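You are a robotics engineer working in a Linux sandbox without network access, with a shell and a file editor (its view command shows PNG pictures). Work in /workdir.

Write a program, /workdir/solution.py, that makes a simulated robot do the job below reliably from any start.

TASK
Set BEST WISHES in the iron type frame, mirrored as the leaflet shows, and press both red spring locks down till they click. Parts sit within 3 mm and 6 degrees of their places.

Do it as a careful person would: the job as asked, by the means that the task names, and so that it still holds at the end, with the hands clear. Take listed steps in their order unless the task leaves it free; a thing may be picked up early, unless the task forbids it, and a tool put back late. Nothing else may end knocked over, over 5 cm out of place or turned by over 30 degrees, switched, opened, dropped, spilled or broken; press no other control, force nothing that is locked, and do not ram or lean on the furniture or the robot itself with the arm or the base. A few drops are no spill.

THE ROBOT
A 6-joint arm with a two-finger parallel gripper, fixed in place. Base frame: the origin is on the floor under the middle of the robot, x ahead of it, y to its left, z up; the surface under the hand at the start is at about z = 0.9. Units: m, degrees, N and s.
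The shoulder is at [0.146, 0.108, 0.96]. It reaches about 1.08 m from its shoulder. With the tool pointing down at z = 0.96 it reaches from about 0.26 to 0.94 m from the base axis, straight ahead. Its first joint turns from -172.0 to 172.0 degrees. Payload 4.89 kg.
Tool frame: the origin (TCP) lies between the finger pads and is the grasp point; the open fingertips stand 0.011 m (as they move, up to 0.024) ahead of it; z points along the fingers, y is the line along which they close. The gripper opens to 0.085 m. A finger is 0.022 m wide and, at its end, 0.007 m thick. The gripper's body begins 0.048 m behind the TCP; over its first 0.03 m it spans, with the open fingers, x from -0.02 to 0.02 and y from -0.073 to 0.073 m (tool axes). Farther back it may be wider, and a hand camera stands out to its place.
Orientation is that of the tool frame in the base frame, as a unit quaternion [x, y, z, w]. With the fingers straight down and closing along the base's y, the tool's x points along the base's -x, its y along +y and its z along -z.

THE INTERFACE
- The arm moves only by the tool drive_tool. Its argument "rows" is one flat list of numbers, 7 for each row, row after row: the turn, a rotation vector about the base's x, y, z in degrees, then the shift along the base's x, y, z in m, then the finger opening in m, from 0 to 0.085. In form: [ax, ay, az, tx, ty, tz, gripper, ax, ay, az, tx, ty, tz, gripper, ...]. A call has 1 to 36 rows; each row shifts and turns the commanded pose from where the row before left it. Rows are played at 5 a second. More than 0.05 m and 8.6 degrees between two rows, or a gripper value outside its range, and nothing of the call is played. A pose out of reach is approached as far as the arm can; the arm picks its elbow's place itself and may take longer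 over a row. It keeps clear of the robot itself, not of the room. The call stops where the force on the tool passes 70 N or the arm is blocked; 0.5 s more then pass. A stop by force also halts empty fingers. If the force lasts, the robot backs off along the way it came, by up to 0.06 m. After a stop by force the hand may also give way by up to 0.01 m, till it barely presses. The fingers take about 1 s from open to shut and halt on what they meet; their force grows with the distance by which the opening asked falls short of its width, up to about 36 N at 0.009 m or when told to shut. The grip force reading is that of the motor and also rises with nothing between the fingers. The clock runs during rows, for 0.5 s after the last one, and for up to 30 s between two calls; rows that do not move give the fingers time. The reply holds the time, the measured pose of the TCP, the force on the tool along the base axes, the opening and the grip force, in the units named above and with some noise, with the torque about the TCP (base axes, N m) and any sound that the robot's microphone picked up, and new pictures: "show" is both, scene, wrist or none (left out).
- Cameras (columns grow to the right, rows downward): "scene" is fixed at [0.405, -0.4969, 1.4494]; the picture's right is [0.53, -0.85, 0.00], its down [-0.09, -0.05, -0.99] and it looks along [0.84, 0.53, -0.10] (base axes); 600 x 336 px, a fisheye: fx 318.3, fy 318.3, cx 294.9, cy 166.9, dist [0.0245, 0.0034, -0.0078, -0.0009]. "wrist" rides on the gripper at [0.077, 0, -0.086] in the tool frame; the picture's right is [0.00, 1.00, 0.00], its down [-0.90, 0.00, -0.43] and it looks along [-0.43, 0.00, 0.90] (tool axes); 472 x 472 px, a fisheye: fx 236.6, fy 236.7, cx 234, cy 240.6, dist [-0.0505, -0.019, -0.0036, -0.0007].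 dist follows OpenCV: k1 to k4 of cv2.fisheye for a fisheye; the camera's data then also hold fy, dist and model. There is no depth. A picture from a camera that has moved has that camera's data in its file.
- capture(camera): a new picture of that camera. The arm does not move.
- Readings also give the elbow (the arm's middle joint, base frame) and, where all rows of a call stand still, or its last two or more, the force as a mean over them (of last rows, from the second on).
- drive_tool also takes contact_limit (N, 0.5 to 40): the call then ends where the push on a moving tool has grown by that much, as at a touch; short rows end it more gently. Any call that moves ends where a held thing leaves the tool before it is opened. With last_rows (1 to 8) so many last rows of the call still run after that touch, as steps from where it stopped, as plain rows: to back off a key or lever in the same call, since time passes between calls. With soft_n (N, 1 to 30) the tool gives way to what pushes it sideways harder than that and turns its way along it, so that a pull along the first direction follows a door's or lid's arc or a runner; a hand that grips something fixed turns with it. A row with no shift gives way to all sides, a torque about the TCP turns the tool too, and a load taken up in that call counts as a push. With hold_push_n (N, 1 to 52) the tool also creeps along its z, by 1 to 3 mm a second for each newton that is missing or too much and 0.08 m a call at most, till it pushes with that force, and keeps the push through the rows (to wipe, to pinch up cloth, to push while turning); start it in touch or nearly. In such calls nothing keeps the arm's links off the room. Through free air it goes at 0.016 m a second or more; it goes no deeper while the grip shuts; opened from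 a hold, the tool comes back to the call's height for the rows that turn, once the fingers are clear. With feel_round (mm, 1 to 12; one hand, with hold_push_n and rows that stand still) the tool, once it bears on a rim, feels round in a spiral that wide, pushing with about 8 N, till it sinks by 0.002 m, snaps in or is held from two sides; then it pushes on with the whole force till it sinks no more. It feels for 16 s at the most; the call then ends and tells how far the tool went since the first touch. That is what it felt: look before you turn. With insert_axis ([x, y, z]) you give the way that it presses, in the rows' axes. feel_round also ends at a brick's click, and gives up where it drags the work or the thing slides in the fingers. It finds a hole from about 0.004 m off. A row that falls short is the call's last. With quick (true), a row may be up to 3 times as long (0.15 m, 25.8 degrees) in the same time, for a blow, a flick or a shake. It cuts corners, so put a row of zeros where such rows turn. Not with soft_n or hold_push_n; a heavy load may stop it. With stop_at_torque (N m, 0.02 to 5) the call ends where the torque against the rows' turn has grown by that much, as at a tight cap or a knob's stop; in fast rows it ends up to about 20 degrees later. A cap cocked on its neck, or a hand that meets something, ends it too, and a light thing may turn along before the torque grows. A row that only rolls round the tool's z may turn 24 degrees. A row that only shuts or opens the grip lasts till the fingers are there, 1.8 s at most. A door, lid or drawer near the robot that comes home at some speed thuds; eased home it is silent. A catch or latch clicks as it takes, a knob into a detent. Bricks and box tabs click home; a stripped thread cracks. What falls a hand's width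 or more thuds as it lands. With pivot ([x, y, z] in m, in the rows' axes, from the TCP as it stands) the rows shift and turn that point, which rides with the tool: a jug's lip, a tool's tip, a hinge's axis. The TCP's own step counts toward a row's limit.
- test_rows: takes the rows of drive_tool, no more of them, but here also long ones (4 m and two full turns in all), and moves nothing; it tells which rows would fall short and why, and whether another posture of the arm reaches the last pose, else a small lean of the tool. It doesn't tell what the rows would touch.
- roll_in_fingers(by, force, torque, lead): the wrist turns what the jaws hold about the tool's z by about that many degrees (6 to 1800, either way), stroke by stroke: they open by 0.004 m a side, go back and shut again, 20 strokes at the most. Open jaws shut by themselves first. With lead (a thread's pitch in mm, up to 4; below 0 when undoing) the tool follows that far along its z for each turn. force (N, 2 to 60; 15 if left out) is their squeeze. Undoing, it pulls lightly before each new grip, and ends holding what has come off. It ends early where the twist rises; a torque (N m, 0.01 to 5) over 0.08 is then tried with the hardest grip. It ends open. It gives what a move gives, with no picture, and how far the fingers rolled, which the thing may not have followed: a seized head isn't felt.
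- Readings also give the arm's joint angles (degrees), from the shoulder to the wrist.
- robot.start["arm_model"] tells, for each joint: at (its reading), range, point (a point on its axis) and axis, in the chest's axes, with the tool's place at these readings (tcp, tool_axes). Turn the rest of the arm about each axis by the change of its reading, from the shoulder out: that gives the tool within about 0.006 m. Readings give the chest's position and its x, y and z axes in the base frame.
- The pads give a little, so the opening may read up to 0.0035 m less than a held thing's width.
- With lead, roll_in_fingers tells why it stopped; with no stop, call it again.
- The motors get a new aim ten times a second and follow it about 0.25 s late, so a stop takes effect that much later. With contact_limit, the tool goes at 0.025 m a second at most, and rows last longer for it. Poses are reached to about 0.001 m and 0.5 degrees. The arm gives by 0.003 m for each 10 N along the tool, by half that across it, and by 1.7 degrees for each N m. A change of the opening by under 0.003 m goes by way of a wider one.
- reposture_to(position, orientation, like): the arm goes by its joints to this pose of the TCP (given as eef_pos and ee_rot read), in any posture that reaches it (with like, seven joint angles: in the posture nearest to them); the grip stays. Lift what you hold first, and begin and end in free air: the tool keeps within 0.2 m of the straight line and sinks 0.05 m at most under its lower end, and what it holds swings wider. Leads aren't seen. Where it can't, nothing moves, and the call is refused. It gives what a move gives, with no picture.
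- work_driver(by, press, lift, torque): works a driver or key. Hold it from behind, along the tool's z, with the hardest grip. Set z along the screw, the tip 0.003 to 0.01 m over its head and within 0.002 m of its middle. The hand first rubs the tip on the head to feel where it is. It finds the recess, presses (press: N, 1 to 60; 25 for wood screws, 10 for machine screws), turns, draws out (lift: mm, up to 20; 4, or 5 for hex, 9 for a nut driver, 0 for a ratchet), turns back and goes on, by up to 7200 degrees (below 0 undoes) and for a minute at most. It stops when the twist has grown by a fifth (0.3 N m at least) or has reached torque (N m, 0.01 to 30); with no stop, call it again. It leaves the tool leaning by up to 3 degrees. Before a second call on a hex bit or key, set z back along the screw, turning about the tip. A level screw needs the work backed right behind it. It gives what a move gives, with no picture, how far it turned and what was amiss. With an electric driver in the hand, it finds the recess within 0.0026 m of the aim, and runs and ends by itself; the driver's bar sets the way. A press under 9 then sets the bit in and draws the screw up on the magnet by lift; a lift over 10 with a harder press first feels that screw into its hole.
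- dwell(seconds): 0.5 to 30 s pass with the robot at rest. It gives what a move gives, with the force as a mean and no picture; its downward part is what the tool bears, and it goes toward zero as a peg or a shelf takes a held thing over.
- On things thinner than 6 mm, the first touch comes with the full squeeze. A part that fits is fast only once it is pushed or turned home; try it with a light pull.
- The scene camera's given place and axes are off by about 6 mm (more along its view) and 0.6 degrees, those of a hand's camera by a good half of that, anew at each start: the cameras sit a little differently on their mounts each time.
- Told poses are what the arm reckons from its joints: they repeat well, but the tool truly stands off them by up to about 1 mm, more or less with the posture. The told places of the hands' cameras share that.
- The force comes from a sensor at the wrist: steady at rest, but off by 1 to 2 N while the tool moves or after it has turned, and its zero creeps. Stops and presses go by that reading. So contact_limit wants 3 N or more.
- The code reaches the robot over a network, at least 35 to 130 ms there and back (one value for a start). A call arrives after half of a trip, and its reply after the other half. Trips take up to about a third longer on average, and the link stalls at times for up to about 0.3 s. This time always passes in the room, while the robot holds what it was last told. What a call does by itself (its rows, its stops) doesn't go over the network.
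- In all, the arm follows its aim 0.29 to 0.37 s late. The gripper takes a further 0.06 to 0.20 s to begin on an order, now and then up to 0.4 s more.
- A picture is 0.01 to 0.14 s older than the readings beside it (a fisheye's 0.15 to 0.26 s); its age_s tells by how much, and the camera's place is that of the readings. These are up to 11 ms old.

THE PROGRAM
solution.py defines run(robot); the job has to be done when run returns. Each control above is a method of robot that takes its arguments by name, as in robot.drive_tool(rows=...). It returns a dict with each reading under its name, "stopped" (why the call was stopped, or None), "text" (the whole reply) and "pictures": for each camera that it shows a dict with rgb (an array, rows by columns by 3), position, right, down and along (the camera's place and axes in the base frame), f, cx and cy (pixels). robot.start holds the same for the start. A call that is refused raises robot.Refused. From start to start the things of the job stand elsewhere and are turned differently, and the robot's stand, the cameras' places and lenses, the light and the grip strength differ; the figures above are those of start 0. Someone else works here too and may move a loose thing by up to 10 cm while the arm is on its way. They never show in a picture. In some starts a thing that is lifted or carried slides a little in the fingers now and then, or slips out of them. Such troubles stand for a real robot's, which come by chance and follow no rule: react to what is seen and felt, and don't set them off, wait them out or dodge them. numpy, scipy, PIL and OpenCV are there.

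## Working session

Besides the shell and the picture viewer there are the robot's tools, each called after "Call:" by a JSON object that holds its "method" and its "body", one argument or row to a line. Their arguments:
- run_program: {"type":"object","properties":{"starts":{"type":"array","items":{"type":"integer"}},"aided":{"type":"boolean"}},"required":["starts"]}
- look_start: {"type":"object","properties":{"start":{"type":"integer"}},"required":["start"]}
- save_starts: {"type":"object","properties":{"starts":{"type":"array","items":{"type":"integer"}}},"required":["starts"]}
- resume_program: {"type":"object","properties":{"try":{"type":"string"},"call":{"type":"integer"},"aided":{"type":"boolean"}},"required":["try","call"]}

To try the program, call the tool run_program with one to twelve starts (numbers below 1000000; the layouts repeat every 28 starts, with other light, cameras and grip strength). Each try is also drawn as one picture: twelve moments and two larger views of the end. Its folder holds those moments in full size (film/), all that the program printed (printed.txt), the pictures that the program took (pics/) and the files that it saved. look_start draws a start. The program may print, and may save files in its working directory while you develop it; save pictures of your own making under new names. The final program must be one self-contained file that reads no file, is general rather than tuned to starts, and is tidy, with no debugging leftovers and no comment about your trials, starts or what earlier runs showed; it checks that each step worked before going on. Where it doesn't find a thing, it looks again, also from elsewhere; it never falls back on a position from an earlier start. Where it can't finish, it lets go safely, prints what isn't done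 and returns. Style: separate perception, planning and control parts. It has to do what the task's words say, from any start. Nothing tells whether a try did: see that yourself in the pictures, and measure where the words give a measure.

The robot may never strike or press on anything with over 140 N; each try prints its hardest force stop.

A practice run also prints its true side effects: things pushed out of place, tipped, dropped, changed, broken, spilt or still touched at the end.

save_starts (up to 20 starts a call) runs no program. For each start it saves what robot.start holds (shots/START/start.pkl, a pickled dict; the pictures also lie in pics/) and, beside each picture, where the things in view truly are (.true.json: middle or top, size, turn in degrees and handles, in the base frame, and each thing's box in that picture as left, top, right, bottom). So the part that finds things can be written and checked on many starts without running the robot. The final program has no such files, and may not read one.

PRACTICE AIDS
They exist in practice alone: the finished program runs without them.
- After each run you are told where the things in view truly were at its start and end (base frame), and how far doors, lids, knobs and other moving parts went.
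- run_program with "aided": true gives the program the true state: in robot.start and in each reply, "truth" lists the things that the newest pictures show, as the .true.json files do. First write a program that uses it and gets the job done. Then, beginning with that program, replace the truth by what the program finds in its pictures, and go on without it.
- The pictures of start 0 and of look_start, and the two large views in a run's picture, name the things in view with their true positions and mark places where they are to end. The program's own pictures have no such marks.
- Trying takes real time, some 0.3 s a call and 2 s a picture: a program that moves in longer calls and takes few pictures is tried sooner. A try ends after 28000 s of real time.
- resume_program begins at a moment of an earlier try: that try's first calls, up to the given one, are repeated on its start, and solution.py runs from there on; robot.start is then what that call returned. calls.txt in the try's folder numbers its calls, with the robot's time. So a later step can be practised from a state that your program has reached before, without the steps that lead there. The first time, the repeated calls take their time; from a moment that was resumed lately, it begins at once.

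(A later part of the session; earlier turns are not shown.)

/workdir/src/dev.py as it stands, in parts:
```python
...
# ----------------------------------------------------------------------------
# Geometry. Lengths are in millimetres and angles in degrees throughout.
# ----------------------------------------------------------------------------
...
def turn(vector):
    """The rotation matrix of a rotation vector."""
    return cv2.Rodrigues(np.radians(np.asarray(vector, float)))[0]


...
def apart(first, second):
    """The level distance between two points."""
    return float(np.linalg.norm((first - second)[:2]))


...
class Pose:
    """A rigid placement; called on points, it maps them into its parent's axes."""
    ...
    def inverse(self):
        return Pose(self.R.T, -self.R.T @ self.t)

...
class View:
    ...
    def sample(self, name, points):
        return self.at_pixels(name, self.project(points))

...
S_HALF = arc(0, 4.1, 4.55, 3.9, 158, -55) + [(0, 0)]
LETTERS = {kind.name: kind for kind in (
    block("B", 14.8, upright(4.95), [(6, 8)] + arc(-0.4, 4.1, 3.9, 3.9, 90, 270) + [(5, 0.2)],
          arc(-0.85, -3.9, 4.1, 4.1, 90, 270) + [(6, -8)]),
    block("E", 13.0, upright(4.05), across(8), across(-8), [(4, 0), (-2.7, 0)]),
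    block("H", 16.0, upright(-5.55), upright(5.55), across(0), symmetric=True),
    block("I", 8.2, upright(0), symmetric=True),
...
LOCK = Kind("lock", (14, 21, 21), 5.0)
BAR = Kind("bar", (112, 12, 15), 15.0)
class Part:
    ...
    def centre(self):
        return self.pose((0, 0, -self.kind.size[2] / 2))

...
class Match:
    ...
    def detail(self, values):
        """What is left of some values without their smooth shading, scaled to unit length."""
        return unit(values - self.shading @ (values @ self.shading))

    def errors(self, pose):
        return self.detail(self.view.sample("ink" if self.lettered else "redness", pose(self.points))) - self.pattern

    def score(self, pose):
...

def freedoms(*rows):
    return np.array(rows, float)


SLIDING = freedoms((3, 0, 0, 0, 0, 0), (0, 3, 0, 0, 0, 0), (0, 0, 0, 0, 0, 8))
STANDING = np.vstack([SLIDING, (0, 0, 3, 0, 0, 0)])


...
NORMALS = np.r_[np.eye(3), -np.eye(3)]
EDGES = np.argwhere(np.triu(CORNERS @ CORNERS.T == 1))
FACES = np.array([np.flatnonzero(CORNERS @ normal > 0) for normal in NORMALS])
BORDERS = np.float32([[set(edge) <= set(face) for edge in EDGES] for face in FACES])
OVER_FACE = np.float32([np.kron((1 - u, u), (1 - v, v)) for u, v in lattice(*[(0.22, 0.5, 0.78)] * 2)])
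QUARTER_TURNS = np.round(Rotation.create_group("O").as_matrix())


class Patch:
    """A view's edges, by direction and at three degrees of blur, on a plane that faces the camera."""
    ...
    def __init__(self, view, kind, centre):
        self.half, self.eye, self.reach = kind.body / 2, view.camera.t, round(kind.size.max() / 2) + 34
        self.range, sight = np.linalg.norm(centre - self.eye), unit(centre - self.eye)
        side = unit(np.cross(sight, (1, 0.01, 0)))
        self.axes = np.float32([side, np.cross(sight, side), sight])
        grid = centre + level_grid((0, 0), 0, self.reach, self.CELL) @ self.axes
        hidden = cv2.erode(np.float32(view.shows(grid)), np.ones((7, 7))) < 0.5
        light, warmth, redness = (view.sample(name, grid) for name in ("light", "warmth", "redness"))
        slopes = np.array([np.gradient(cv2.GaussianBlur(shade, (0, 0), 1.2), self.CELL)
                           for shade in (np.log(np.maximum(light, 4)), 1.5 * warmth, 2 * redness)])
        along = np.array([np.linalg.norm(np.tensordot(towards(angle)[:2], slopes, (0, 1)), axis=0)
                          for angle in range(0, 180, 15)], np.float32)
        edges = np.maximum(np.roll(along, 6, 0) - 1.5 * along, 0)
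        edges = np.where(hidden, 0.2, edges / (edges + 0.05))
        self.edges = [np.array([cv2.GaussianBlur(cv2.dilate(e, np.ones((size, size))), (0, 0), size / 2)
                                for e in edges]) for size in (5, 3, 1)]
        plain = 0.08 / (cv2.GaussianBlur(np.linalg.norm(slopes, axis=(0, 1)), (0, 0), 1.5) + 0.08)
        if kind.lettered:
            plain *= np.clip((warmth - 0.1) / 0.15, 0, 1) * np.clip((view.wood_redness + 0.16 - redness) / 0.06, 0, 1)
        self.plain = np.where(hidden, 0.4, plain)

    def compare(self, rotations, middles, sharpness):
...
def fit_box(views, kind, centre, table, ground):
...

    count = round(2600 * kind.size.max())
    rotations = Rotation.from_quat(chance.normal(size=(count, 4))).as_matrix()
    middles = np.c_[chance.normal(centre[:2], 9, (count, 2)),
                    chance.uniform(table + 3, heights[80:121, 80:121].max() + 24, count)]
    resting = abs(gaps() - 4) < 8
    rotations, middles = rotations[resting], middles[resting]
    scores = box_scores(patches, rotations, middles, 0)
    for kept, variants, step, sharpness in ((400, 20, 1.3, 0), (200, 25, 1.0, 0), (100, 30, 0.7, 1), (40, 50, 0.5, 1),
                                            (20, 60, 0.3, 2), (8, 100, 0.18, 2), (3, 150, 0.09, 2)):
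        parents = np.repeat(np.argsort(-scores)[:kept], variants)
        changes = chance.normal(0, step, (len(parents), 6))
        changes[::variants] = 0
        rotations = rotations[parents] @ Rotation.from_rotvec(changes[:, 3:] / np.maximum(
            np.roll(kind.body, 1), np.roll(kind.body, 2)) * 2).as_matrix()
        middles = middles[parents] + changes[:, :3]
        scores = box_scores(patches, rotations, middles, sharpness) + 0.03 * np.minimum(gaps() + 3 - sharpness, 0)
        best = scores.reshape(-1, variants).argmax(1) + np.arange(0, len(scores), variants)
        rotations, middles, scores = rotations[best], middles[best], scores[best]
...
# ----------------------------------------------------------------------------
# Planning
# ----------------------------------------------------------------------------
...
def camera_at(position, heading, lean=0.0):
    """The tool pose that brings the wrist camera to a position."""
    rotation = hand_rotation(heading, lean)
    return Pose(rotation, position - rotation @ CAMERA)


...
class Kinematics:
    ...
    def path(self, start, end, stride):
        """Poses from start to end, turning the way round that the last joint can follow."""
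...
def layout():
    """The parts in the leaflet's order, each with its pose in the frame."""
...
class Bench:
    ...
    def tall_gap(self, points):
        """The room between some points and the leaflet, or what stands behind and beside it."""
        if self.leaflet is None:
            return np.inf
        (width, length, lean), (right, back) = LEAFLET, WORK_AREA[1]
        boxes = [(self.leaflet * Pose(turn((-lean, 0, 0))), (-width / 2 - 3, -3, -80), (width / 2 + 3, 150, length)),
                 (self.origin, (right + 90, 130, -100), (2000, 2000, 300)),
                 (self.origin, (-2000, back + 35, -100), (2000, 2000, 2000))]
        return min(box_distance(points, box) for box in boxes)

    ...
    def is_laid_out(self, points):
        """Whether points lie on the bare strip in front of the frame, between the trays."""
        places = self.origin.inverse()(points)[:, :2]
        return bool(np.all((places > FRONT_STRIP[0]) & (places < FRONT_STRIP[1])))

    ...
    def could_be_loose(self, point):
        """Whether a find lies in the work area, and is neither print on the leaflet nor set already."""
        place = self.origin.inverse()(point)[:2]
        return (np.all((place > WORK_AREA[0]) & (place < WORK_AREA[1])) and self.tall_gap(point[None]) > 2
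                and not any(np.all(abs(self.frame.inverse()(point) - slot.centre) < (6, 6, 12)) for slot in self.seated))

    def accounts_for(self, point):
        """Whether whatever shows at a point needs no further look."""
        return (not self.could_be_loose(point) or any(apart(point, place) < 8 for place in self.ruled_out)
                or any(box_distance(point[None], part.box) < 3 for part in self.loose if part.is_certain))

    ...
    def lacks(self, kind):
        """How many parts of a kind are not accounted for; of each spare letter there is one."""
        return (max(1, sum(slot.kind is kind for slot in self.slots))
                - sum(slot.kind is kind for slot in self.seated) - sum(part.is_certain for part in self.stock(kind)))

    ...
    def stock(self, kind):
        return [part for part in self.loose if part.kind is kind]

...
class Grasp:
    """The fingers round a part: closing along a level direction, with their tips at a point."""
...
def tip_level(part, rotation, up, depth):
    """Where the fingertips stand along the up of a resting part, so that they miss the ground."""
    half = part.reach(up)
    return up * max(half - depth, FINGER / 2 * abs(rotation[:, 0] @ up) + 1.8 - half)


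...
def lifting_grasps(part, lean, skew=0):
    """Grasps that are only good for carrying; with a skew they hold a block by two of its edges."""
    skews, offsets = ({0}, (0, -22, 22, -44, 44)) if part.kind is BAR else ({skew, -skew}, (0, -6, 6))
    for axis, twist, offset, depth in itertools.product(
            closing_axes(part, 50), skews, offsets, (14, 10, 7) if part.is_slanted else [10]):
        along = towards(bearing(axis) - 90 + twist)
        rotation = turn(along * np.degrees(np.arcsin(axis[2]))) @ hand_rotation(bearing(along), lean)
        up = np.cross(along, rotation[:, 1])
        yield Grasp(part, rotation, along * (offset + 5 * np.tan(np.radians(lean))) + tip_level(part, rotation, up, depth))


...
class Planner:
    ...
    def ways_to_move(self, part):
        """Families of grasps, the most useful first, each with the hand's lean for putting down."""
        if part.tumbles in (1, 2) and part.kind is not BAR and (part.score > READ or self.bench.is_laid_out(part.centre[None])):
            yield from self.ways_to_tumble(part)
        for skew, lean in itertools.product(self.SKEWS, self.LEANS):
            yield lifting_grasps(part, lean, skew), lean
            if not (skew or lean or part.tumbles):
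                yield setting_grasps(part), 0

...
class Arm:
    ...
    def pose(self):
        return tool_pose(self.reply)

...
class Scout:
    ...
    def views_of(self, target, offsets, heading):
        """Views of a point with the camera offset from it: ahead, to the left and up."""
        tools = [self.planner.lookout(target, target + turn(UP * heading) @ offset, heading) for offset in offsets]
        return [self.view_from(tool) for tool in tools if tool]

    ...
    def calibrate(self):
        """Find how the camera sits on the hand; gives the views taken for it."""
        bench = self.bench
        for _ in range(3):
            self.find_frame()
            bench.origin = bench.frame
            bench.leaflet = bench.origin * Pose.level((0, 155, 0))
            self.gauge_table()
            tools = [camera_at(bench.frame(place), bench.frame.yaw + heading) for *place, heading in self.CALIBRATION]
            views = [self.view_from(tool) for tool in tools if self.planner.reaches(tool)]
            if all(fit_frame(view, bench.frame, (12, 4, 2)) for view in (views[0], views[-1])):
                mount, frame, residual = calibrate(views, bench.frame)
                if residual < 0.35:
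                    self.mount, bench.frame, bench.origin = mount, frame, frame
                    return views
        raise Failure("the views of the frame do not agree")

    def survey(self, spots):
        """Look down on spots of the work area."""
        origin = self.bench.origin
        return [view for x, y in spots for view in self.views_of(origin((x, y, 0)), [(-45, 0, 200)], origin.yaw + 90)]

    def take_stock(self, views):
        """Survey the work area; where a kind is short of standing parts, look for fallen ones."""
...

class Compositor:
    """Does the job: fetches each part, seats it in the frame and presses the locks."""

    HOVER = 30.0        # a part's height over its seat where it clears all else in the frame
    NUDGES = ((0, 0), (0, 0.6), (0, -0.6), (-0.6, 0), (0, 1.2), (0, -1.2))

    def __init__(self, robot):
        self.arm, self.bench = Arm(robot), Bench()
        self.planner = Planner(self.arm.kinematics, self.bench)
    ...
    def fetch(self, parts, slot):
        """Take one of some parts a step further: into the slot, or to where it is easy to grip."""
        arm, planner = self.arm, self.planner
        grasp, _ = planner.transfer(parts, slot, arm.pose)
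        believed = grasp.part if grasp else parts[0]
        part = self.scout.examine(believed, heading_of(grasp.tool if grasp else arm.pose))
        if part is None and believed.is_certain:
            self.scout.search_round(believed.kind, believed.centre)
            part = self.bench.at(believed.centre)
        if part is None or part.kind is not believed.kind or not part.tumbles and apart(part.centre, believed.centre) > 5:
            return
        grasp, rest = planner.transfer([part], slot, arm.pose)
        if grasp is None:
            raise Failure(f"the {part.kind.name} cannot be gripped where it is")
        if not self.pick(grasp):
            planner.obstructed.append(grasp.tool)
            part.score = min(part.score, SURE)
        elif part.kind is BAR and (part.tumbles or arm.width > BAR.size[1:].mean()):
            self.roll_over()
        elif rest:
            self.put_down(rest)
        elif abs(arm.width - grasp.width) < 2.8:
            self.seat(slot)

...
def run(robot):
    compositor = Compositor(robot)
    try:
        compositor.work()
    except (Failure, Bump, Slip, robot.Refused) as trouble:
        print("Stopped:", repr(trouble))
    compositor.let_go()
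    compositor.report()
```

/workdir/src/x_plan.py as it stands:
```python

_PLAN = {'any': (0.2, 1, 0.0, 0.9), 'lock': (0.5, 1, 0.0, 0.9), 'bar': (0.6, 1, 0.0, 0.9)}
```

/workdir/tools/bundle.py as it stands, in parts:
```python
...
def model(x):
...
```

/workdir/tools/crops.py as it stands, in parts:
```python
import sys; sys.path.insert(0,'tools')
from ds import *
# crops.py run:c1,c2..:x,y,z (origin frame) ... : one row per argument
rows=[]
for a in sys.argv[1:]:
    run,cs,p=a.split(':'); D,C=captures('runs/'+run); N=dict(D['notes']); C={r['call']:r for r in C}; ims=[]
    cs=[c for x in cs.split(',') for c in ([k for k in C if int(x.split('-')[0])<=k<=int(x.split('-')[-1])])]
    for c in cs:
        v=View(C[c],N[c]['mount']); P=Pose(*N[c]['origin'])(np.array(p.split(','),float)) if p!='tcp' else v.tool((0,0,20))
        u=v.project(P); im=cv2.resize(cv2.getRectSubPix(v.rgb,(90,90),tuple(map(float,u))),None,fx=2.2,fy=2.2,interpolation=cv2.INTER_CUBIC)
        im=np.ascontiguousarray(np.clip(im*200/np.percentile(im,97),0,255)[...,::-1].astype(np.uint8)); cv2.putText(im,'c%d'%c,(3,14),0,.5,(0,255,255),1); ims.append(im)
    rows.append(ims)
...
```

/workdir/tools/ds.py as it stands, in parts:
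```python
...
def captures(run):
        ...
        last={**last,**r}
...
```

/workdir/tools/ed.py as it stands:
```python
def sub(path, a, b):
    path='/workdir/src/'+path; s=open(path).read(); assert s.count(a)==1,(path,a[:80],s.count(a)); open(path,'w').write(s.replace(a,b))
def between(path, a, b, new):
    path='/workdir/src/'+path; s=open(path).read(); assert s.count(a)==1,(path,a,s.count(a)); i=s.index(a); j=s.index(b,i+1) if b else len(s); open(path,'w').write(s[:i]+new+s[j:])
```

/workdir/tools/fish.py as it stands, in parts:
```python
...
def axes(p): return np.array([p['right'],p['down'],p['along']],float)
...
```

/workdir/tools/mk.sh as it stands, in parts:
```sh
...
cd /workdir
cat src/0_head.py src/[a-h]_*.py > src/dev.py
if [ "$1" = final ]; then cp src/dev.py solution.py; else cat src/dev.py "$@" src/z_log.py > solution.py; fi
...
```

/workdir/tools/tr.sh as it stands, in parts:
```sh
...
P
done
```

```bash
cd /workdir && cp -r src old/src_ctx6b && python - <<'E'
import ast,os,glob
s=open('src/dev.py').read(); L=s.split('\n'); t=ast.parse(s); D={}
for n in t.body:
    if isinstance(n,(ast.FunctionDef,ast.ClassDef)):
        a=min([n.lineno]+[d.lineno for d in n.decorator_list]); D[n.name]=('def','\n'.join(L[a-1:n.end_lineno]))
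    elif isinstance(n,ast.Assign):
        k=n.targets[0]; k=k.id if isinstance(k,ast.Name) else k.elts[0].id; D[k]=('var','\n'.join(L[n.lineno-1:n.end_lineno]))
used=set()
def section(title,names):
    bar='# '+'-'*76
    out='\n\n'+bar+'\n# '+title+'\n'+bar+'\n'; prev=None
    for k in names.split():
        kind,text=D[k]; used.add(k)
        out+=('\n' if prev is None else '' if prev==kind=='var' else '\n\n')+text+'\n'; prev=kind
    return out
head='''"""Sets BEST WISHES, mirrored, in the iron type frame and clicks both spring locks down.

The wrist camera is calibrated on the empty frame and surveys the table. Then the bar, the two rows
and the locks are fetched one by one: each part is looked at closely, gripped, felt into its place
and checked there. A part that has been moved, has slipped or lies on its side is sought and stood up.

Lengths are in millimetres, angles in degrees and forces in newtons. The frame's axes have their
origin on the table under its middle, x along the rows to the right and y towards the leaflet.
"""

import collections
import contextlib
import functools
import itertools

import cv2
import numpy as np
from scipy import ndimage
from scipy.optimize import least_squares
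from scipy.spatial import ConvexHull
from scipy.spatial.transform import Rotation

ROWS = ("*BEST*", "WISHES")     # as they print, the row next to the leaflet first; * is the diamond

# The frame and what stands round it.
PLATE = (90.0, 65.0, 13.0)      # half length, half width and height of the frame's plate
CHASE = (66.0, 41.0)            # half length and half width of the wall on that plate
POCKET = (51.0, 27.8)           # the same of the room inside that wall
NOTCH = (56.4, 6.3)             # the same of the bar's seat
RIM = 23.0                      # the height of the wall's top
TRAY_FLOOR, TRAY_RIM = 4.0, 11.0
FLOORS = (0.0, TRAY_FLOOR, PLATE[2], RIM, 28.0, 36.0)   # heights that a part may rest on
LEAFLET = (420.0, 310.0, 30.0)  # width, length up its slope, and how far it leans back
WORK_AREA = ((-360.0, -245.0), (462.0, 310.0))          # other people's things lie beyond
FRONT_STRIP = ((-103.0, -215.0), (103.0, -80.0))        # where parts are put down to be gripped anew
HEADROOM = 43.0                 # over the table, nothing but the leaflet is this high

# The hand, in the tool's axes.
CAMERA = np.array([77.0, 0.0, -86.0])
CAMERA_AXIS = np.array([-0.43, 0.0, 0.90])
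FINGER = 22.0                   # a finger's width

# Trust in the pictures. Scores are correlations between a picture and a model.
READ = 0.72                     # the least score of a mark that counts as seen
SURE = 0.83                     # the score over which a find is relied on
SLACK = 0.6                     # how far the camera may be off its reckoned place in one view
'''
F={'0_head':head,
'a_geometry':section('Geometry','UP turn turn_vector wrap bearing unit towards apart lattice level_grid zigzag Pose box_points box_distance rim_points ground_heights'),
'b_models':section('Models of the hand and the parts','fingertip_reach hand_boxes hand_points Kind block arc across upright S_HALF LETTERS LOCK BAR Part part_at layout in_one_row'),
'c_frame':section('Perception: pictures, the frame and the leaflet','tool_pose inkiness View search_frame frame_edges edge_errors fit_frame calibrate find_leaflet'),
'd_parts':section('Perception: standing parts','freedoms SLIDING STANDING standardised Match usable_matches agreement fit_part has_colours has_ends distinct peaks letter_bank find_letters find_red_parts triangulate find_parts')
 +section('Perception: fallen parts','CORNERS NORMALS EDGES FACES BORDERS OVER_FACE QUARTER_TURNS side_kernels find_plain_faces is_plain_wood find_lying_blocks find_marks Patch box_scores fit_box identify find_fallen'),
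'f_plan':section('Planning','hand_rotation heading_of camera_at in_sight Kinematics Bench Grasp backed_off tip_level setting_grasps closing_axes lifting_grasps tumbling_grasps Planner'),
'g_arm':section('Control','STILL Slip Bump Failure retried Arm'),
'h_job':'\n\n'+'\n\n\n'.join(D[k][1] for k in ('Scout','Compositor','run'))+'\n'}
used|={'Scout','Compositor','run'}
print('left:',[k for k in D if k not in used and k not in head])
for f in glob.glob('src/[0a-h]_*.py'): os.remove(f)
for k,v in F.items(): open('src/%s.py'%k,'w').write(v)
import sys; sys.path.insert(0,'tools')
from ed import *
sub('d_parts.py','''def freedoms(*rows):
    return np.array(rows, float)


SLIDING = freedoms((3, 0, 0, 0, 0, 0), (0, 3, 0, 0, 0, 0), (0, 0, 0, 0, 0, 8))
STANDING = np.vstack([SLIDING, (0, 0, 3, 0, 0, 0)])
''','''SLIDING = np.array([(3, 0, 0, 0, 0, 0), (0, 3, 0, 0, 0, 0), (0, 0, 0, 0, 0, 8)], float)
STANDING = np.vstack([SLIDING, (0, 0, 3, 0, 0, 0)])
''')
sub('d_parts.py','''        return self.detail(self.view.sample("ink" if self.lettered else "redness", pose(self.points))) - self.pattern
''','''        seen = self.view.sample("ink" if self.lettered else "redness", pose(self.points))
        return self.detail(seen) - self.pattern
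''')
sub('d_parts.py','''            plain *= np.clip((warmth - 0.1) / 0.15, 0, 1) * np.clip((view.wood_redness + 0.16 - redness) / 0.06, 0, 1)
''','''            plain *= np.clip((warmth - 0.1) / 0.15, 0, 1)
            plain *= np.clip((view.wood_redness + 0.16 - redness) / 0.06, 0, 1)
''')
sub('d_parts.py','''    for kept, variants, step, sharpness in ((400, 20, 1.3, 0), (200, 25, 1.0, 0), (100, 30, 0.7, 1), (40, 50, 0.5, 1),
                                            (20, 60, 0.3, 2), (8, 100, 0.18, 2), (3, 150, 0.09, 2)):
''','''    for kept, variants, step, sharpness in SEARCH_STAGES:
''')
sub('d_parts.py','''QUARTER_TURNS = np.round(Rotation.create_group("O").as_matrix())
''','''QUARTER_TURNS = np.round(Rotation.create_group("O").as_matrix())
SEARCH_STAGES = ((400, 20, 1.3, 0), (200, 25, 1.0, 0), (100, 30, 0.7, 1), (40, 50, 0.5, 1),
                 (20, 60, 0.3, 2), (8, 100, 0.18, 2), (3, 150, 0.09, 2))
''')
sub('f_plan.py','''        boxes = [(self.leaflet * Pose(turn((-lean, 0, 0))), (-width / 2 - 3, -3, -80), (width / 2 + 3, 150, length)),
''','''        sheet = self.leaflet * Pose(turn((-lean, 0, 0)))
        boxes = [(sheet, (-width / 2 - 3, -3, -80), (width / 2 + 3, 150, length)),
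''')
between('f_plan.py','''        place = self.origin.inverse()(point)[:2]
''','''
    def accounts_for''','''        place, in_frame = self.origin.inverse()(point)[:2], self.frame.inverse()(point)
        return (np.all((place > WORK_AREA[0]) & (place < WORK_AREA[1])) and self.tall_gap(point[None]) > 2
                and not any(np.all(abs(in_frame - slot.centre) < (6, 6, 12)) for slot in self.seated))
''')
between('f_plan.py','''        return (max(1, sum(slot.kind is kind for slot in self.slots))''','''
    def at(''','''        needed, seated = (sum(slot.kind is kind for slot in slots) for slots in (self.slots, self.seated))
        return max(1, needed) - seated - sum(part.is_certain for part in self.stock(kind))
''')
sub('f_plan.py','''        up = np.cross(along, rotation[:, 1])
        yield Grasp(part, rotation, along * (offset + 5 * np.tan(np.radians(lean))) + tip_level(part, rotation, up, depth))
''','''        level = tip_level(part, rotation, np.cross(along, rotation[:, 1]), depth)
        yield Grasp(part, rotation, along * (offset + 5 * np.tan(np.radians(lean))) + level)
''')
sub('f_plan.py','''        if part.tumbles in (1, 2) and part.kind is not BAR and (part.score > READ or self.bench.is_laid_out(part.centre[None])):
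''','''        is_known = part.score > READ or self.bench.is_laid_out(part.centre[None])
        if part.tumbles in (1, 2) and part.kind is not BAR and is_known:
''')
sub('h_job.py','''            tools = [camera_at(bench.frame(place), bench.frame.yaw + heading) for *place, heading in self.CALIBRATION]
''','''            tools = [camera_at(bench.frame(eye), bench.frame.yaw + heading) for *eye, heading in self.CALIBRATION]
''')
sub('h_job.py','''        return [view for x, y in spots for view in self.views_of(origin((x, y, 0)), [(-45, 0, 200)], origin.yaw + 90)]
''','''        return [view for x, y in spots
                for view in self.views_of(origin((x, y, 0)), [(-45, 0, 200)], origin.yaw + 90)]
''')
sub('h_job.py','''        if part is None or part.kind is not believed.kind or not part.tumbles and apart(part.centre, believed.centre) > 5:
            return
''','''        if part is None or part.kind is not believed.kind:
            return
        if not part.tumbles and apart(part.centre, believed.centre) > 5:
            return
''')
sub('h_job.py','''    except (Failure, Bump, Slip, robot.Refused) as trouble:
        print("Stopped:", repr(trouble))''','''    except Exception as trouble:
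        print("Stopped:", repr(trouble))''')
E
tools/mk.sh src/x_plan.py; awk 'length>116 {print FILENAME": "FNR": "$0}' src/[0a-h]_*.py; python -c "
import sys; sys.path.insert(0,'src'); import dev; print(len(dev.layout()))"; sed -n 44,60p src/dev.py; grep -n -B2 -A4 "^# ----" src/dev.py | sed -n 1,100p | cut -c1-90 | tail -70
```

```text
left: []
2007 solution.py
15
READ = 0.72                     # the least score of a mark that counts as seen
SURE = 0.83                     # the score over which a find is relied on
SLACK = 0.6                     # how far the camera may be off its reckoned place in one view


# ----------------------------------------------------------------------------
# Geometry
# ----------------------------------------------------------------------------

UP = np.array([0.0, 0.0, 1.0])


def turn(vector):
    """The rotation matrix of a rotation vector."""
    return cv2.Rodrigues(np.radians(np.asarray(vector, float)))[0]


47-
48-
49:# ----------------------------------------------------------------------------
50-# Geometry
51:# ----------------------------------------------------------------------------
52-
53-UP = np.array([0.0, 0.0, 1.0])
54-
55-
--
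165-
166-
167:# ----------------------------------------------------------------------------
168-# Models of the hand and the parts
169:# ----------------------------------------------------------------------------
170-
171-def fingertip_reach(opening):
172-    """How far the fingertips stand ahead of the TCP."""
173-    return float(np.interp(opening, (0, 20, 40, 60, 85), (23.7, 23.4, 21.7, 18.2, 11.0
--
350-
351-
352:# ----------------------------------------------------------------------------
353-# Perception: pictures, the frame and the leaflet
354:# ----------------------------------------------------------------------------
355-
356-def tool_pose(reply):
357-    return Pose(Rotation.from_quat(reply["ee_rot"]).as_matrix(), 1000 * np.array(reply
358-
--
565-
566-
567:# ----------------------------------------------------------------------------
568-# Perception: standing parts
569:# ----------------------------------------------------------------------------
570-
571-SLIDING = np.array([(3, 0, 0, 0, 0, 0), (0, 3, 0, 0, 0, 0), (0, 0, 0, 0, 0, 8)], float
572-STANDING = np.vstack([SLIDING, (0, 0, 3, 0, 0, 0)])
573-
--
763-
764-
765:# ----------------------------------------------------------------------------
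766-# Perception: fallen parts
767:# ----------------------------------------------------------------------------
768-
769-CORNERS = lattice((-1, 1), (-1, 1), (-1, 1))
770-NORMALS = np.r_[np.eye(3), -np.eye(3)]
771-EDGES = np.argwhere(np.triu(CORNERS @ CORNERS.T == 1))
--
962-
963-
964:# ----------------------------------------------------------------------------
965-# Planning
966:# ----------------------------------------------------------------------------
967-
968-def hand_rotation(heading, lean=0.0):
969-    """Fingers down and the camera looking along the heading; a lean tips the fingers 
970-    return turn(UP * heading) @ turn((0, 180 - lean, 0))
--
1371-
1372-
1373:# ----------------------------------------------------------------------------
1374-# Control
1375:# ----------------------------------------------------------------------------
1376-
1377-STILL = ((0, 0, 0), (0, 0, 0))
1378-
1379-
```

Call:
{"method": "run_program", "body": {
  "starts": [8,10,11,13,14,18],
  "aided": true
}}

```text
start 8: the program ran to its end; ended at 1039 s after 601 calls; force stops 0; side effects: none; picture: runs/029_start8/film.png
truly, at the start (base frame, m): spacing bar middle [0.439, -0.121, 0.907], turned -40.0 degrees; diamond block middle [0.644, 0.137, 0.912], turned 98.0 degrees; letter t block middle [0.494, -0.102, 0.912], turned 31.0 degrees; letter s block middle [0.569, 0.037, 0.912], turned -48.0 degrees; letter e block middle [0.289, -0.208, 0.912], turned 90.0 degrees; letter b block middle [0.724, -0.011, 0.916], turned -4.0 degrees; diamond block middle [0.416, -0.411, 0.912], turned -86.0 degrees; letter s block middle [0.586, 0.111, 0.912], turned 119.0 degrees; letter e block middle [0.345, -0.152, 0.912], turned 63.0 degrees; letter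 h block middle [0.424, -0.052, 0.912], turned 139.0 degrees; letter s block middle [0.698, -0.255, 0.912], turned 133.0 degrees; letter i block middle [0.524, 0.028, 0.912], turned 113.0 degrees; letter w block middle [0.761, -0.05, 0.916], turned -84.0 degrees; spring lock middle [0.575, -0.03, 0.91], turned 105.0 degrees; spring lock middle [0.668, 0.192, 0.91], turned -176.0 degrees; letter o block middle [0.422, -0.267, 0.916], turned -141.0 degrees
truly, at the end (base frame, m): spacing bar middle [0.612, -0.145, 0.92], turned 45.0 degrees; diamond block middle [0.655, -0.126, 0.925], turned -135.0 degrees; letter t block middle [0.644, -0.137, 0.925], turned -135.0 degrees; letter s block middle [0.634, -0.147, 0.925], turned 45.0 degrees; letter e block middle [0.625, -0.156, 0.925], turned -135.0 degrees; letter b block middle [0.615, -0.166, 0.925], turned -135.0 degrees; diamond block middle [0.604, -0.177, 0.925], turned 45.0 degrees; letter s block middle [0.631, -0.101, 0.925], turned -135.0 degrees; letter e block middle [0.622, -0.111, 0.925], turned -135.0 degrees; letter h block middle [0.611, -0.121, 0.925], turned 45.0 degrees; letter s block middle [0.601, -0.132, 0.925], turned -135.0 degrees; letter i block middle [0.593, -0.14, 0.925], turned -135.0 degrees; letter w block middle [0.582, -0.15, 0.925], turned -135.0 degrees; spring lock middle [0.569, -0.164, 0.924], turned 44.0 degrees; spring lock middle [0.593, -0.188, 0.924], turned -135.0 degrees; iron type frame middle [0.612, -0.145, 0.911], turned -135.0 degrees
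The type is set and both locks have clicked.

start 10: the program ran to its end; ended at 1161 s after 657 calls; force stops 0; side effects: none; picture: runs/029_start10/film.png
truly, at the start (base frame, m): spacing bar middle [0.661, 0.052, 0.907], turned -141.0 degrees; diamond block middle [0.788, 0.201, 0.916], turned 154.0 degrees; letter t block middle [0.487, 0.005, 0.912], turned -111.0 degrees; letter s block middle [0.842, -0.043, 0.912], turned 121.0 degrees; letter e block middle [0.605, -0.292, 0.916], turned -10.0 degrees; letter b block middle [0.706, 0.128, 0.912], turned -55.0 degrees; diamond block middle [0.793, -0.107, 0.912], turned 64.0 degrees; letter s block middle [0.928, 0.173, 0.912], turned 46.0 degrees; letter e block middle [0.519, -0.111, 0.916], turned 134.0 degrees; letter h block middle [0.891, 0.051, 0.916], turned 22.0 degrees; letter s block middle [0.856, -0.086, 0.912], turned 173.0 degrees; letter i block middle [0.375, -0.206, 0.912], turned -5.0 degrees; letter w block middle [0.556, 0.069, 0.912], turned 113.0 degrees; spring lock middle [0.753, -0.134, 0.91], turned -82.0 degrees; spring lock middle [0.555, -0.002, 0.91], turned -21.0 degrees; orange swatch card middle [0.342, -0.441, 0.915], turned -135.0 degrees
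truly, at the end (base frame, m): spacing bar middle [0.718, -0.039, 0.92], turned -135.0 degrees; diamond block middle [0.761, -0.02, 0.925], turned -135.0 degrees; letter t block middle [0.75, -0.03, 0.925], turned -135.0 degrees; letter s block middle [0.74, -0.04, 0.925], turned 45.0 degrees; letter e block middle [0.73, -0.05, 0.925], turned -135.0 degrees; letter b block middle [0.72, -0.06, 0.925], turned -135.0 degrees; diamond block middle [0.71, -0.071, 0.925], turned 45.0 degrees; letter s block middle [0.707, -0.026, 0.925], turned -135.0 degrees; letter e block middle [0.728, -0.005, 0.925], turned -135.0 degrees; letter h block middle [0.717, -0.015, 0.925], turned 45.0 degrees; letter s block middle [0.737, 0.004, 0.925], turned -135.0 degrees; letter w block middle [0.688, -0.044, 0.925], turned -135.0 degrees; spring lock middle [0.792, -0.141, 0.91], turned -97.0 degrees; spring lock middle [0.699, -0.082, 0.925], turned -135.0 degrees; purple swatch card middle [0.404, -0.503, 0.915], turned -135.0 degrees; type tray middle [0.566, -0.212, 0.905], turned -139.0 degrees
Stopped: Failure('no lock is to be found')
Not done: set lock, click a lock, click a lock

start 11: the program ran to its end; ended at 1774 s after 975 calls; force stops 0; side effects: none; picture: runs/029_start11/film.png
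truly, at the start (base frame, m): spacing bar middle [0.444, -0.143, 0.907], turned -60.0 degrees; diamond block middle [0.898, -0.17, 0.912], turned -33.0 degrees; letter t block middle [0.565, -0.034, 0.912], turned 91.0 degrees; letter s block middle [0.759, -0.23, 0.912], turned -76.0 degrees; letter e block middle [0.375, -0.441, 0.912], turned 88.0 degrees; letter b block middle [0.922, -0.131, 0.912], turned -141.0 degrees; diamond block middle [0.371, -0.279, 0.916], turned 68.0 degrees; letter s block middle [0.605, -0.083, 0.912], turned -132.0 degrees; letter e block middle [0.461, -0.232, 0.912], turned 142.0 degrees; letter h block middle [0.523, -0.102, 0.912], turned 63.0 degrees; letter s block middle [0.491, -0.423, 0.916], turned -144.0 degrees; letter i block middle [0.344, -0.213, 0.912], turned 1.0 degrees; letter w block middle [0.477, -0.089, 0.912], turned -133.0 degrees; spring lock middle [0.806, 0.011, 0.91], turned -113.0 degrees; spring lock middle [0.673, -0.346, 0.91], turned -169.0 degrees; letter o block middle [0.422, -0.338, 0.916], turned -141.0 degrees
truly, at the end (base frame, m): purple swatch card middle [0.298, -0.68, 0.915], turned -135.0 degrees; type setting leaflet middle [0.786, -0.415, 1.033], turned -134.0 degrees; type tray middle [0.46, -0.339, 0.905], turned -135.0 degrees; orange swatch card middle [0.236, -0.618, 0.915], turned -135.0 degrees; letter o block middle [0.422, -0.338, 0.916], turned -141.0 degrees; card rest middle [0.205, -0.587, 0.907], turned -135.0 degrees; iron type frame middle [0.612, -0.215, 0.911], turned -135.0 degrees
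Stopped: Failure('no lock is to be found')
Not done: set lock, click a lock, click a lock

start 13: the program ran to its end; ended at 1240 s after 652 calls; force stops 0; side effects: none; picture: runs/029_start13/film.png
truly, at the start (base frame, m): spacing bar middle [0.598, -0.15, 0.907], turned -44.0 degrees; diamond block middle [0.716, -0.122, 0.912], turned -13.0 degrees; letter t block middle [0.522, -0.517, 0.912], turned 174.0 degrees; letter s block middle [0.87, -0.178, 0.916], turned -135.0 degrees; letter e block middle [0.404, -0.314, 0.912], turned 3.0 degrees; letter b block middle [0.728, 0.016, 0.912], turned -3.0 degrees; diamond block middle [0.598, -0.449, 0.916], turned 45.0 degrees; letter s block middle [0.874, 0.012, 0.912], turned 22.0 degrees; letter e block middle [0.554, -0.248, 0.912], turned -176.0 degrees; letter h block middle [0.921, -0.155, 0.916], turned 70.0 degrees; letter s block middle [0.646, -0.046, 0.912], turned -20.0 degrees; letter i block middle [0.634, -0.423, 0.916], turned -56.0 degrees; letter w block middle [0.815, -0.294, 0.912], turned 151.0 degrees; spring lock middle [0.546, -0.179, 0.91], turned -48.0 degrees; spring lock middle [0.627, -0.116, 0.91], turned 87.0 degrees; green swatch card middle [0.218, -0.528, 0.915], turned -135.0 degrees
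truly, at the end (base frame, m): spacing bar middle [0.674, -0.228, 0.92], turned 52.0 degrees; diamond block middle [0.664, -0.267, 0.925], turned 50.0 degrees; letter t block middle [0.696, -0.214, 0.935], turned 142.0 degrees; letter s block middle [0.66, -0.217, 0.925], turned 52.0 degrees; letter e block middle [0.683, -0.243, 0.925], turned -130.0 degrees; letter b block middle [0.674, -0.255, 0.925], turned -130.0 degrees; diamond block middle [0.714, -0.203, 0.926], turned -129.0 degrees; letter s block middle [0.691, -0.233, 0.925], turned -130.0 degrees; letter e block middle [0.679, -0.194, 0.925], turned -128.0 degrees; letter h block middle [0.67, -0.206, 0.925], turned -128.0 degrees; letter s block middle [0.687, -0.183, 0.925], turned 52.0 degrees; letter i block middle [0.653, -0.225, 0.925], turned 52.0 degrees; letter w block middle [0.604, -0.169, 0.91], turned 42.0 degrees; spring lock middle [0.546, -0.179, 0.91], turned -48.0 degrees; spring lock middle [0.627, -0.116, 0.91], turned 87.0 degrees; iron type frame middle [0.673, -0.228, 0.911], turned -128.0 degrees
Stopped: Failure('the W cannot be gripped where it is')
Not done: set W, set lock, set lock, click a lock, click a lock

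start 14: the program ran to its end; ended at 2426 s after 1500 calls; force stops 0; side effects: none; picture: runs/029_start14/film.png
truly, at the start (base frame, m): spacing bar middle [0.685, -0.1, 0.907], turned 73.0 degrees; letter t block middle [0.706, -0.285, 0.912], turned 138.0 degrees; letter s block middle [0.913, 0.108, 0.912], turned -136.0 degrees; letter e block middle [0.561, -0.4, 0.912], turned 59.0 degrees; letter b block middle [0.652, -0.035, 0.912], turned 5.0 degrees; diamond block middle [0.597, -0.183, 0.912], turned -34.0 degrees; letter e block middle [0.466, -0.286, 0.912], turned 15.0 degrees; letter h block middle [0.98, -0.096, 0.916], turned 114.0 degrees; letter s block middle [0.803, -0.351, 0.912], turned 177.0 degrees; letter i block middle [0.587, -0.252, 0.916], turned -139.0 degrees; letter w block middle [0.881, 0.056, 0.916], turned -106.0 degrees; spring lock middle [0.8, 0.084, 0.91], turned -163.0 degrees; spring lock middle [0.699, 0.0, 0.91], turned -48.0 degrees; iron type frame middle [0.788, -0.18, 0.911], turned -135.0 degrees; letter o block middle [0.592, -0.316, 0.916], turned -138.0 degrees; type tray middle [0.631, -0.315, 0.905], turned -132.0 degrees
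truly, at the end (base frame, m): spacing bar middle [0.785, -0.184, 0.926], turned -135.0 degrees; diamond block middle [0.779, -0.215, 0.925], turned -135.0 degrees; letter t block middle [0.821, -0.172, 0.925], turned -135.0 degrees; letter s block middle [0.808, -0.137, 0.925], turned 45.0 degrees; letter e block middle [0.8, -0.193, 0.925], turned -135.0 degrees; letter b block middle [0.79, -0.204, 0.925], turned -135.0 degrees; diamond block middle [0.831, -0.162, 0.925], turned 45.0 degrees; letter s block middle [0.778, -0.168, 0.925], turned -136.0 degrees; letter e block middle [0.799, -0.147, 0.925], turned -135.0 degrees; letter h block middle [0.788, -0.157, 0.925], turned -135.0 degrees; letter s block middle [0.811, -0.182, 0.925], turned 45.0 degrees; letter i block middle [0.76, -0.039, 0.912], turned 45.0 degrees; letter w block middle [0.881, 0.056, 0.916], turned -106.0 degrees; spring lock middle [0.8, 0.084, 0.91], turned -163.0 degrees; spring lock middle [0.699, 0.0, 0.91], turned -48.0 degrees; iron type frame middle [0.789, -0.18, 0.911], turned -135.0 degrees
truly, parts that move: left stock cupboard door turns from 0 (shut) to 108 (open) degrees: 0 at the start, 0 to 0 on the way, 0 at the end
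Stopped: Failure('a part would not go into its place')
Not done: set I, set W, set lock, set lock, click a lock, click a lock

start 18: the program ran to its end; ended at 1302 s after 707 calls; force stops 0; side effects: none; picture: runs/029_start18/film.png
truly, at the start (base frame, m): spacing bar middle [0.464, -0.102, 0.907], turned -22.0 degrees; diamond block middle [0.839, -0.04, 0.916], turned 60.0 degrees; letter t block middle [0.644, -0.275, 0.912], turned -162.0 degrees; letter s block middle [0.866, 0.011, 0.912], turned 5.0 degrees; letter e block middle [0.314, -0.326, 0.912], turned 53.0 degrees; letter b block middle [0.745, -0.177, 0.912], turned 3.0 degrees; diamond block middle [0.669, -0.226, 0.912], turned -11.0 degrees; letter s block middle [0.55, -0.019, 0.912], turned -3.0 degrees; letter e block middle [0.541, -0.234, 0.912], turned -164.0 degrees; letter h block middle [0.73, 0.138, 0.912], turned 139.0 degrees; letter s block middle [0.521, -0.081, 0.912], turned -67.0 degrees; letter i block middle [0.347, -0.289, 0.912], turned -46.0 degrees; letter w block middle [0.791, -0.059, 0.916], turned 102.0 degrees; spring lock middle [0.528, 0.017, 0.91], turned -145.0 degrees; spring lock middle [0.697, -0.199, 0.91], turned -140.0 degrees; iron type frame middle [0.612, -0.145, 0.911], turned -135.0 degrees
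truly, at the end (base frame, m): spacing bar middle [0.605, -0.141, 0.92], turned 45.0 degrees; diamond block middle [0.648, -0.123, 0.925], turned -135.0 degrees; letter t block middle [0.638, -0.133, 0.925], turned -135.0 degrees; letter s block middle [0.628, -0.143, 0.929], turned -135.0 degrees; letter e block middle [0.615, -0.108, 0.925], turned -135.0 degrees; letter b block middle [0.608, -0.163, 0.925], turned -135.0 degrees; diamond block middle [0.597, -0.174, 0.925], turned 45.0 degrees; letter s block middle [0.594, -0.129, 0.925], turned -135.0 degrees; letter e block middle [0.618, -0.152, 0.925], turned -134.0 degrees; letter h block middle [0.604, -0.118, 0.925], turned -135.0 degrees; letter s block middle [0.624, -0.098, 0.925], turned 45.0 degrees; letter i block middle [0.586, -0.136, 0.925], turned 45.0 degrees; letter w block middle [0.576, -0.147, 0.925], turned -135.0 degrees; spring lock middle [0.587, -0.185, 0.925], turned -134.0 degrees; spring lock middle [0.563, -0.161, 0.925], turned 46.0 degrees; iron type frame middle [0.605, -0.142, 0.911], turned -135.0 degrees
Stopped: Failure('the * cannot be gripped where it is')
Not done: set S, set E, set B, set *, set lock, click a lock, click a lock
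```

```bash
cd /workdir; tools/tr.sh runs/029_start10 | cut -c1-150 | tail -32; tools/tr.sh runs/029_start11 | cut -c1-150 | tail -42
```

```text
== runs/029_start10
c68 t143 examine I[184.4 -232. 24.5] 0.80 -45.0 -> None
c68 t143 take_stock . -> None | **BEEHILOSSSTWbll cpu41
c183 t309 ! None INJECTED: the held thing left the tool [-96.7 -110.9 81.8]
c194 t320 search_round B . -> None | *BEHILOSSWll cpu5
c221 t364 ! None INJECTED: the held thing left the tool [-13.6 72. 82.1]
c232 t376 search_round * . -> None | *EHILOSSWll cpu9
c256 t419 examine S[-64.3 131.5 11.5] 0.94 -7.4 -> None
c266 t431 search_round S . -> None | EHILOSSWll cpu8
c313 t516 ! None INJECTED: the held thing left the tool [-93. 33.7 82.6]
c324 t526 search_round H . -> None | HILOSWll cpu6
c350 t572 pick G(S[-298.9 -1.5 11.5] 0.95 h-89 l-15 w14) -> True w14.0
c355 t581 put_down [20. -124.7 35.7] -> S[20. -120. 11.4] 0.90
c383 t632 ! None INJECTED: the held thing left the tool [121.4 -34.2 82.7]
c394 t643 search_round I . -> None | ILOWll cpu6
c443 t726 ! None INJECTED: the held thing left the tool [39.6 69. 78.3]
c454 t739 search_round lock . -> None | LOl cpu41
c531 t874 search_all lock . -> None | LO cpu116
c593 t993 search_all lock . -> None | LO cpu81
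c655 t1129 search_all lock . -> None | LO cpu83
c399 t721 examine_all_round E~~~[-39.7 3. 47. ] 0.00 . -> None fit 0.63
c399 t721 examine E~~~[-39.7 3. 47. ] 0.00 -167.1 -> None
c399 t721 search_round E . -> None *[33.4 14.5 11.5] 0.82 | *HILOSWll cpu34
c472 t852 examine_all_round E~~[39.2 -177.8 9.7] 0.00 . -> E~[39.4 -176.8 10.2] 0.86 fit 0.86
c472 t852 examine E~~[39.2 -177.8 9.7] 0.00 -44.9 -> E~[39.4 -176.8 10.2] 0.86
c472 t852 search_all E . -> None E~[39.4 -176.8 10.2] 0.86 *[33.4 14.5 11.5] 0.82 | *EHILOSWll cpu151
c485 t878 examine_all_round E~[39.4 -176.8 10.2] 0.86 . -> E~[39.2 -176.8 10.4] 0.81 fit 0.88
c485 t878 examine E~[39.4 -176.8 10.2] 0.86 -137.1 -> E~[39.2 -176.8 10.4] 0.81
c488 t889 pick G(E~[39.2 -176.8 10.4] 0.81 h88 l-50 w13) -> False w23.5
c500 t915 examine_all_round E~[39.2 -176.8 10.4] 0.81 . -> E~[39.1 -176.5 10.6] 0.79 fit 0.87
c500 t915 examine E~[39.2 -176.8 10.4] 0.81 -137.0 -> E~[39.1 -176.5 10.6] 0.79
c504 t924 pick G(E~[39.1 -176.5 10.6] 0.79 h-1 l0 w23) -> True w23.2
c509 t931 put_down [80. -120. 34.1] -> E~[79.1 -120. 10.4] 0.90
c521 t960 examine_all_round E~[79.1 -120. 10.4] 0.90 . -> E~[78.9 -120. 10.2] 0.79 fit 0.86
c521 t960 examine E~[79.1 -120. 10.4] 0.90 -44.9 -> E~[78.9 -120. 10.2] 0.79
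c525 t972 pick G(E~[78.9 -120. 10.2] 0.79 h89 l-50 w13) -> True w12.7
c530 t981 put_down [60. -134.8 26.9] -> E[60. -119.9 11.5] 0.90
c593 t1073 ! None INJECTED: the held thing left the tool [52.8 -32.6 81.8]
c617 t1136 examine_all_round I~[57.2 -82.8 3.7] 0.00 . -> I~[57.2 -82.8 4.1] 0.85 fit 0.93
c617 t1136 examine I~[57.2 -82.8 3.7] 0.00 -111.0 -> I~[57.2 -82.8 4.1] 0.85
c617 t1136 search_round I . -> None I~[57.2 -82.8 4.1] 0.85 *[33.4 14.5 11.5] 0.82 | *ILOWll cpu40
c630 t1164 examine_all_round I~[57.2 -82.8 4.1] 0.85 . -> I~[57.2 -83.1 4.3] 0.85 fit 0.92
c630 t1164 examine I~[57.2 -82.8 4.1] 0.85 169.4 -> I~[57.2 -83.1 4.3] 0.85
c634 t1174 pick G(I~[57.2 -83.1 4.3] 0.85 h-56 l-42 w25) -> True w21.3
c639 t1182 put_down [-63.1 -120. 26.2] -> I~[-80. -120. 4.7] 0.90
c651 t1201 examine_all_round I~[-80. -120. 4.7] 0.90 . -> I~[-81.8 -120.4 4.3] 0.76 fit 0.93
c651 t1201 examine I~[-80. -120. 4.7] 0.90 -122.9 -> I~[-81.8 -120.4 4.3] 0.76
c656 t1216 pick G(I~[-81.8 -120.4 4.3] 0.76 h5 l-50 w21) -> True w20.8
c661 t1225 put_down [-101.1 -120. 26.7] -> I[-79.6 -120. 11.4] 0.90
c727 t1317 ! None stopped in row 8: the held thing left the tool; th [25.3 0.1 81.6]
c738 t1327 search_round lock . -> None *[33.4 14.5 11.5] 0.82 | *LOl cpu5
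c747 t1348 ! None INJECTED: the held thing left the tool [-80. -113.9 77.4]
c747 t1348 put_down [-80. -114. 34.5] RAISED Slip()
c770 t1391 examine_all_round lock~~~[-65. -76.2 10.8] 0.00 . -> lock~[-63.2 -75.8 10.1] 0.79 fit 0.87
c770 t1391 examine lock~~~[-65. -76.2 10.8] 0.00 -44.9 -> lock~[-63.2 -75.8 10.1] 0.79
c770 t1391 search_round lock . -> None lock~[-63.2 -75.8 10.1] 0.79 *[33.4 14.5 11.5] 0.82 | *LOl cpu21
c782 t1416 examine_all_round lock~[-63.2 -75.8 10.1] 0.79 . -> None fit 0.84
c782 t1416 examine lock~[-63.2 -75.8 10.1] 0.79 136.2 -> None cpu3
c792 t1427 search_round lock . -> None *[33.4 14.5 11.5] 0.82 | *LO cpu28
c852 t1530 search_all lock . -> None *[33.4 14.5 11.5] 0.82 | *LO cpu74
c913 t1637 search_all lock . -> None *[33.4 14.5 11.5] 0.82 | *LO cpu69
c973 t1742 search_all lock . -> None *[33.4 14.5 11.5] 0.82 | *LO cpu73
```

```bash
cd /workdir && python tools/crops.py 029_start10:444-454:20,124,10 029_start11:758-770:-63,-76,10 029_start11:771-782:-63,-76,10; python - <<'E'
import sys; sys.path.insert(0,'tools')
from ds import *
for run,c0 in (('029_start10',444),('029_start11',750)):
    D,C=captures('runs/'+run)
    print({str(t) for r in C if c0<r['call']<c0+12 for t in [{k:v for k,v in t.items() if k in('centre','yaw','tilt')} for t in r.get('truth',[]) if 'lock' in t['name']]})
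E
```

```text
{"{'centre': [0.688, -0.044, 0.925], 'yaw': -135.0, 'tilt': 0}", "{'centre': [0.555, -0.002, 0.91], 'yaw': -21.0, 'tilt': 0}", "{'centre': [0.699, -0.034, 0.925], 'yaw': 45.0, 'tilt': 0}", "{'centre': [0.75, -0.03, 0.925], 'yaw': -135.0, 'tilt': 0}", "{'centre': [0.74, -0.04, 0.925], 'yaw': 45.0, 'tilt': 0}", "{'centre': [0.72, -0.06, 0.925], 'yaw': -135.0, 'tilt': 0}", "{'centre': [0.737, 0.004, 0.925], 'yaw': -135.0, 'tilt': 0}", "{'centre': [0.71, -0.071, 0.925], 'yaw': 45.0, 'tilt': 0}", "{'centre': [0.761, -0.02, 0.925], 'yaw': -135.0, 'tilt': 0}", "{'centre': [0.728, -0.005, 0.925], 'yaw': -135.0, 'tilt': 0}", "{'centre': [0.707, -0.026, 0.925], 'yaw': -135.0, 'tilt': 0}", "{'centre': [0.717, -0.015, 0.925], 'yaw': 45.0, 'tilt': 0}", "{'centre': [0.73, -0.05, 0.925], 'yaw': -135.0, 'tilt': 0}", "{'centre': [0.792, -0.141, 0.91], 'yaw': -97.0, 'tilt': 180}"}
{"{'centre': [0.615, -0.237, 0.925], 'yaw': -135.0, 'tilt': 0}", "{'centre': [0.611, -0.192, 0.925], 'yaw': -135.0, 'tilt': 0}", "{'centre': [0.634, -0.217, 0.925], 'yaw': 45.0, 'tilt': 0}", "{'centre': [0.601, -0.203, 0.925], 'yaw': 45.0, 'tilt': 0}", "{'centre': [0.631, -0.172, 0.925], 'yaw': -135.0, 'tilt': 0}", "{'centre': [0.593, -0.21, 0.925], 'yaw': 45.0, 'tilt': 0}", "{'centre': [0.582, -0.221, 0.925], 'yaw': -135.0, 'tilt': 0}", "{'centre': [0.603, -0.117, 0.91], 'yaw': -134.0, 'tilt': 90}", "{'centre': [0.621, -0.182, 0.925], 'yaw': -135.0, 'tilt': 0}", "{'centre': [0.624, -0.227, 0.925], 'yaw': -135.0, 'tilt': 0}", "{'centre': [0.593, -0.258, 0.925], 'yaw': -136.0, 'tilt': 0}", "{'centre': [0.655, -0.197, 0.925], 'yaw': 45.0, 'tilt': 0}", "{'centre': [0.603, -0.248, 0.925], 'yaw': -135.0, 'tilt': 0}", "{'centre': [0.644, -0.207, 0.925], 'yaw': -135.0, 'tilt': 0}"}
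```

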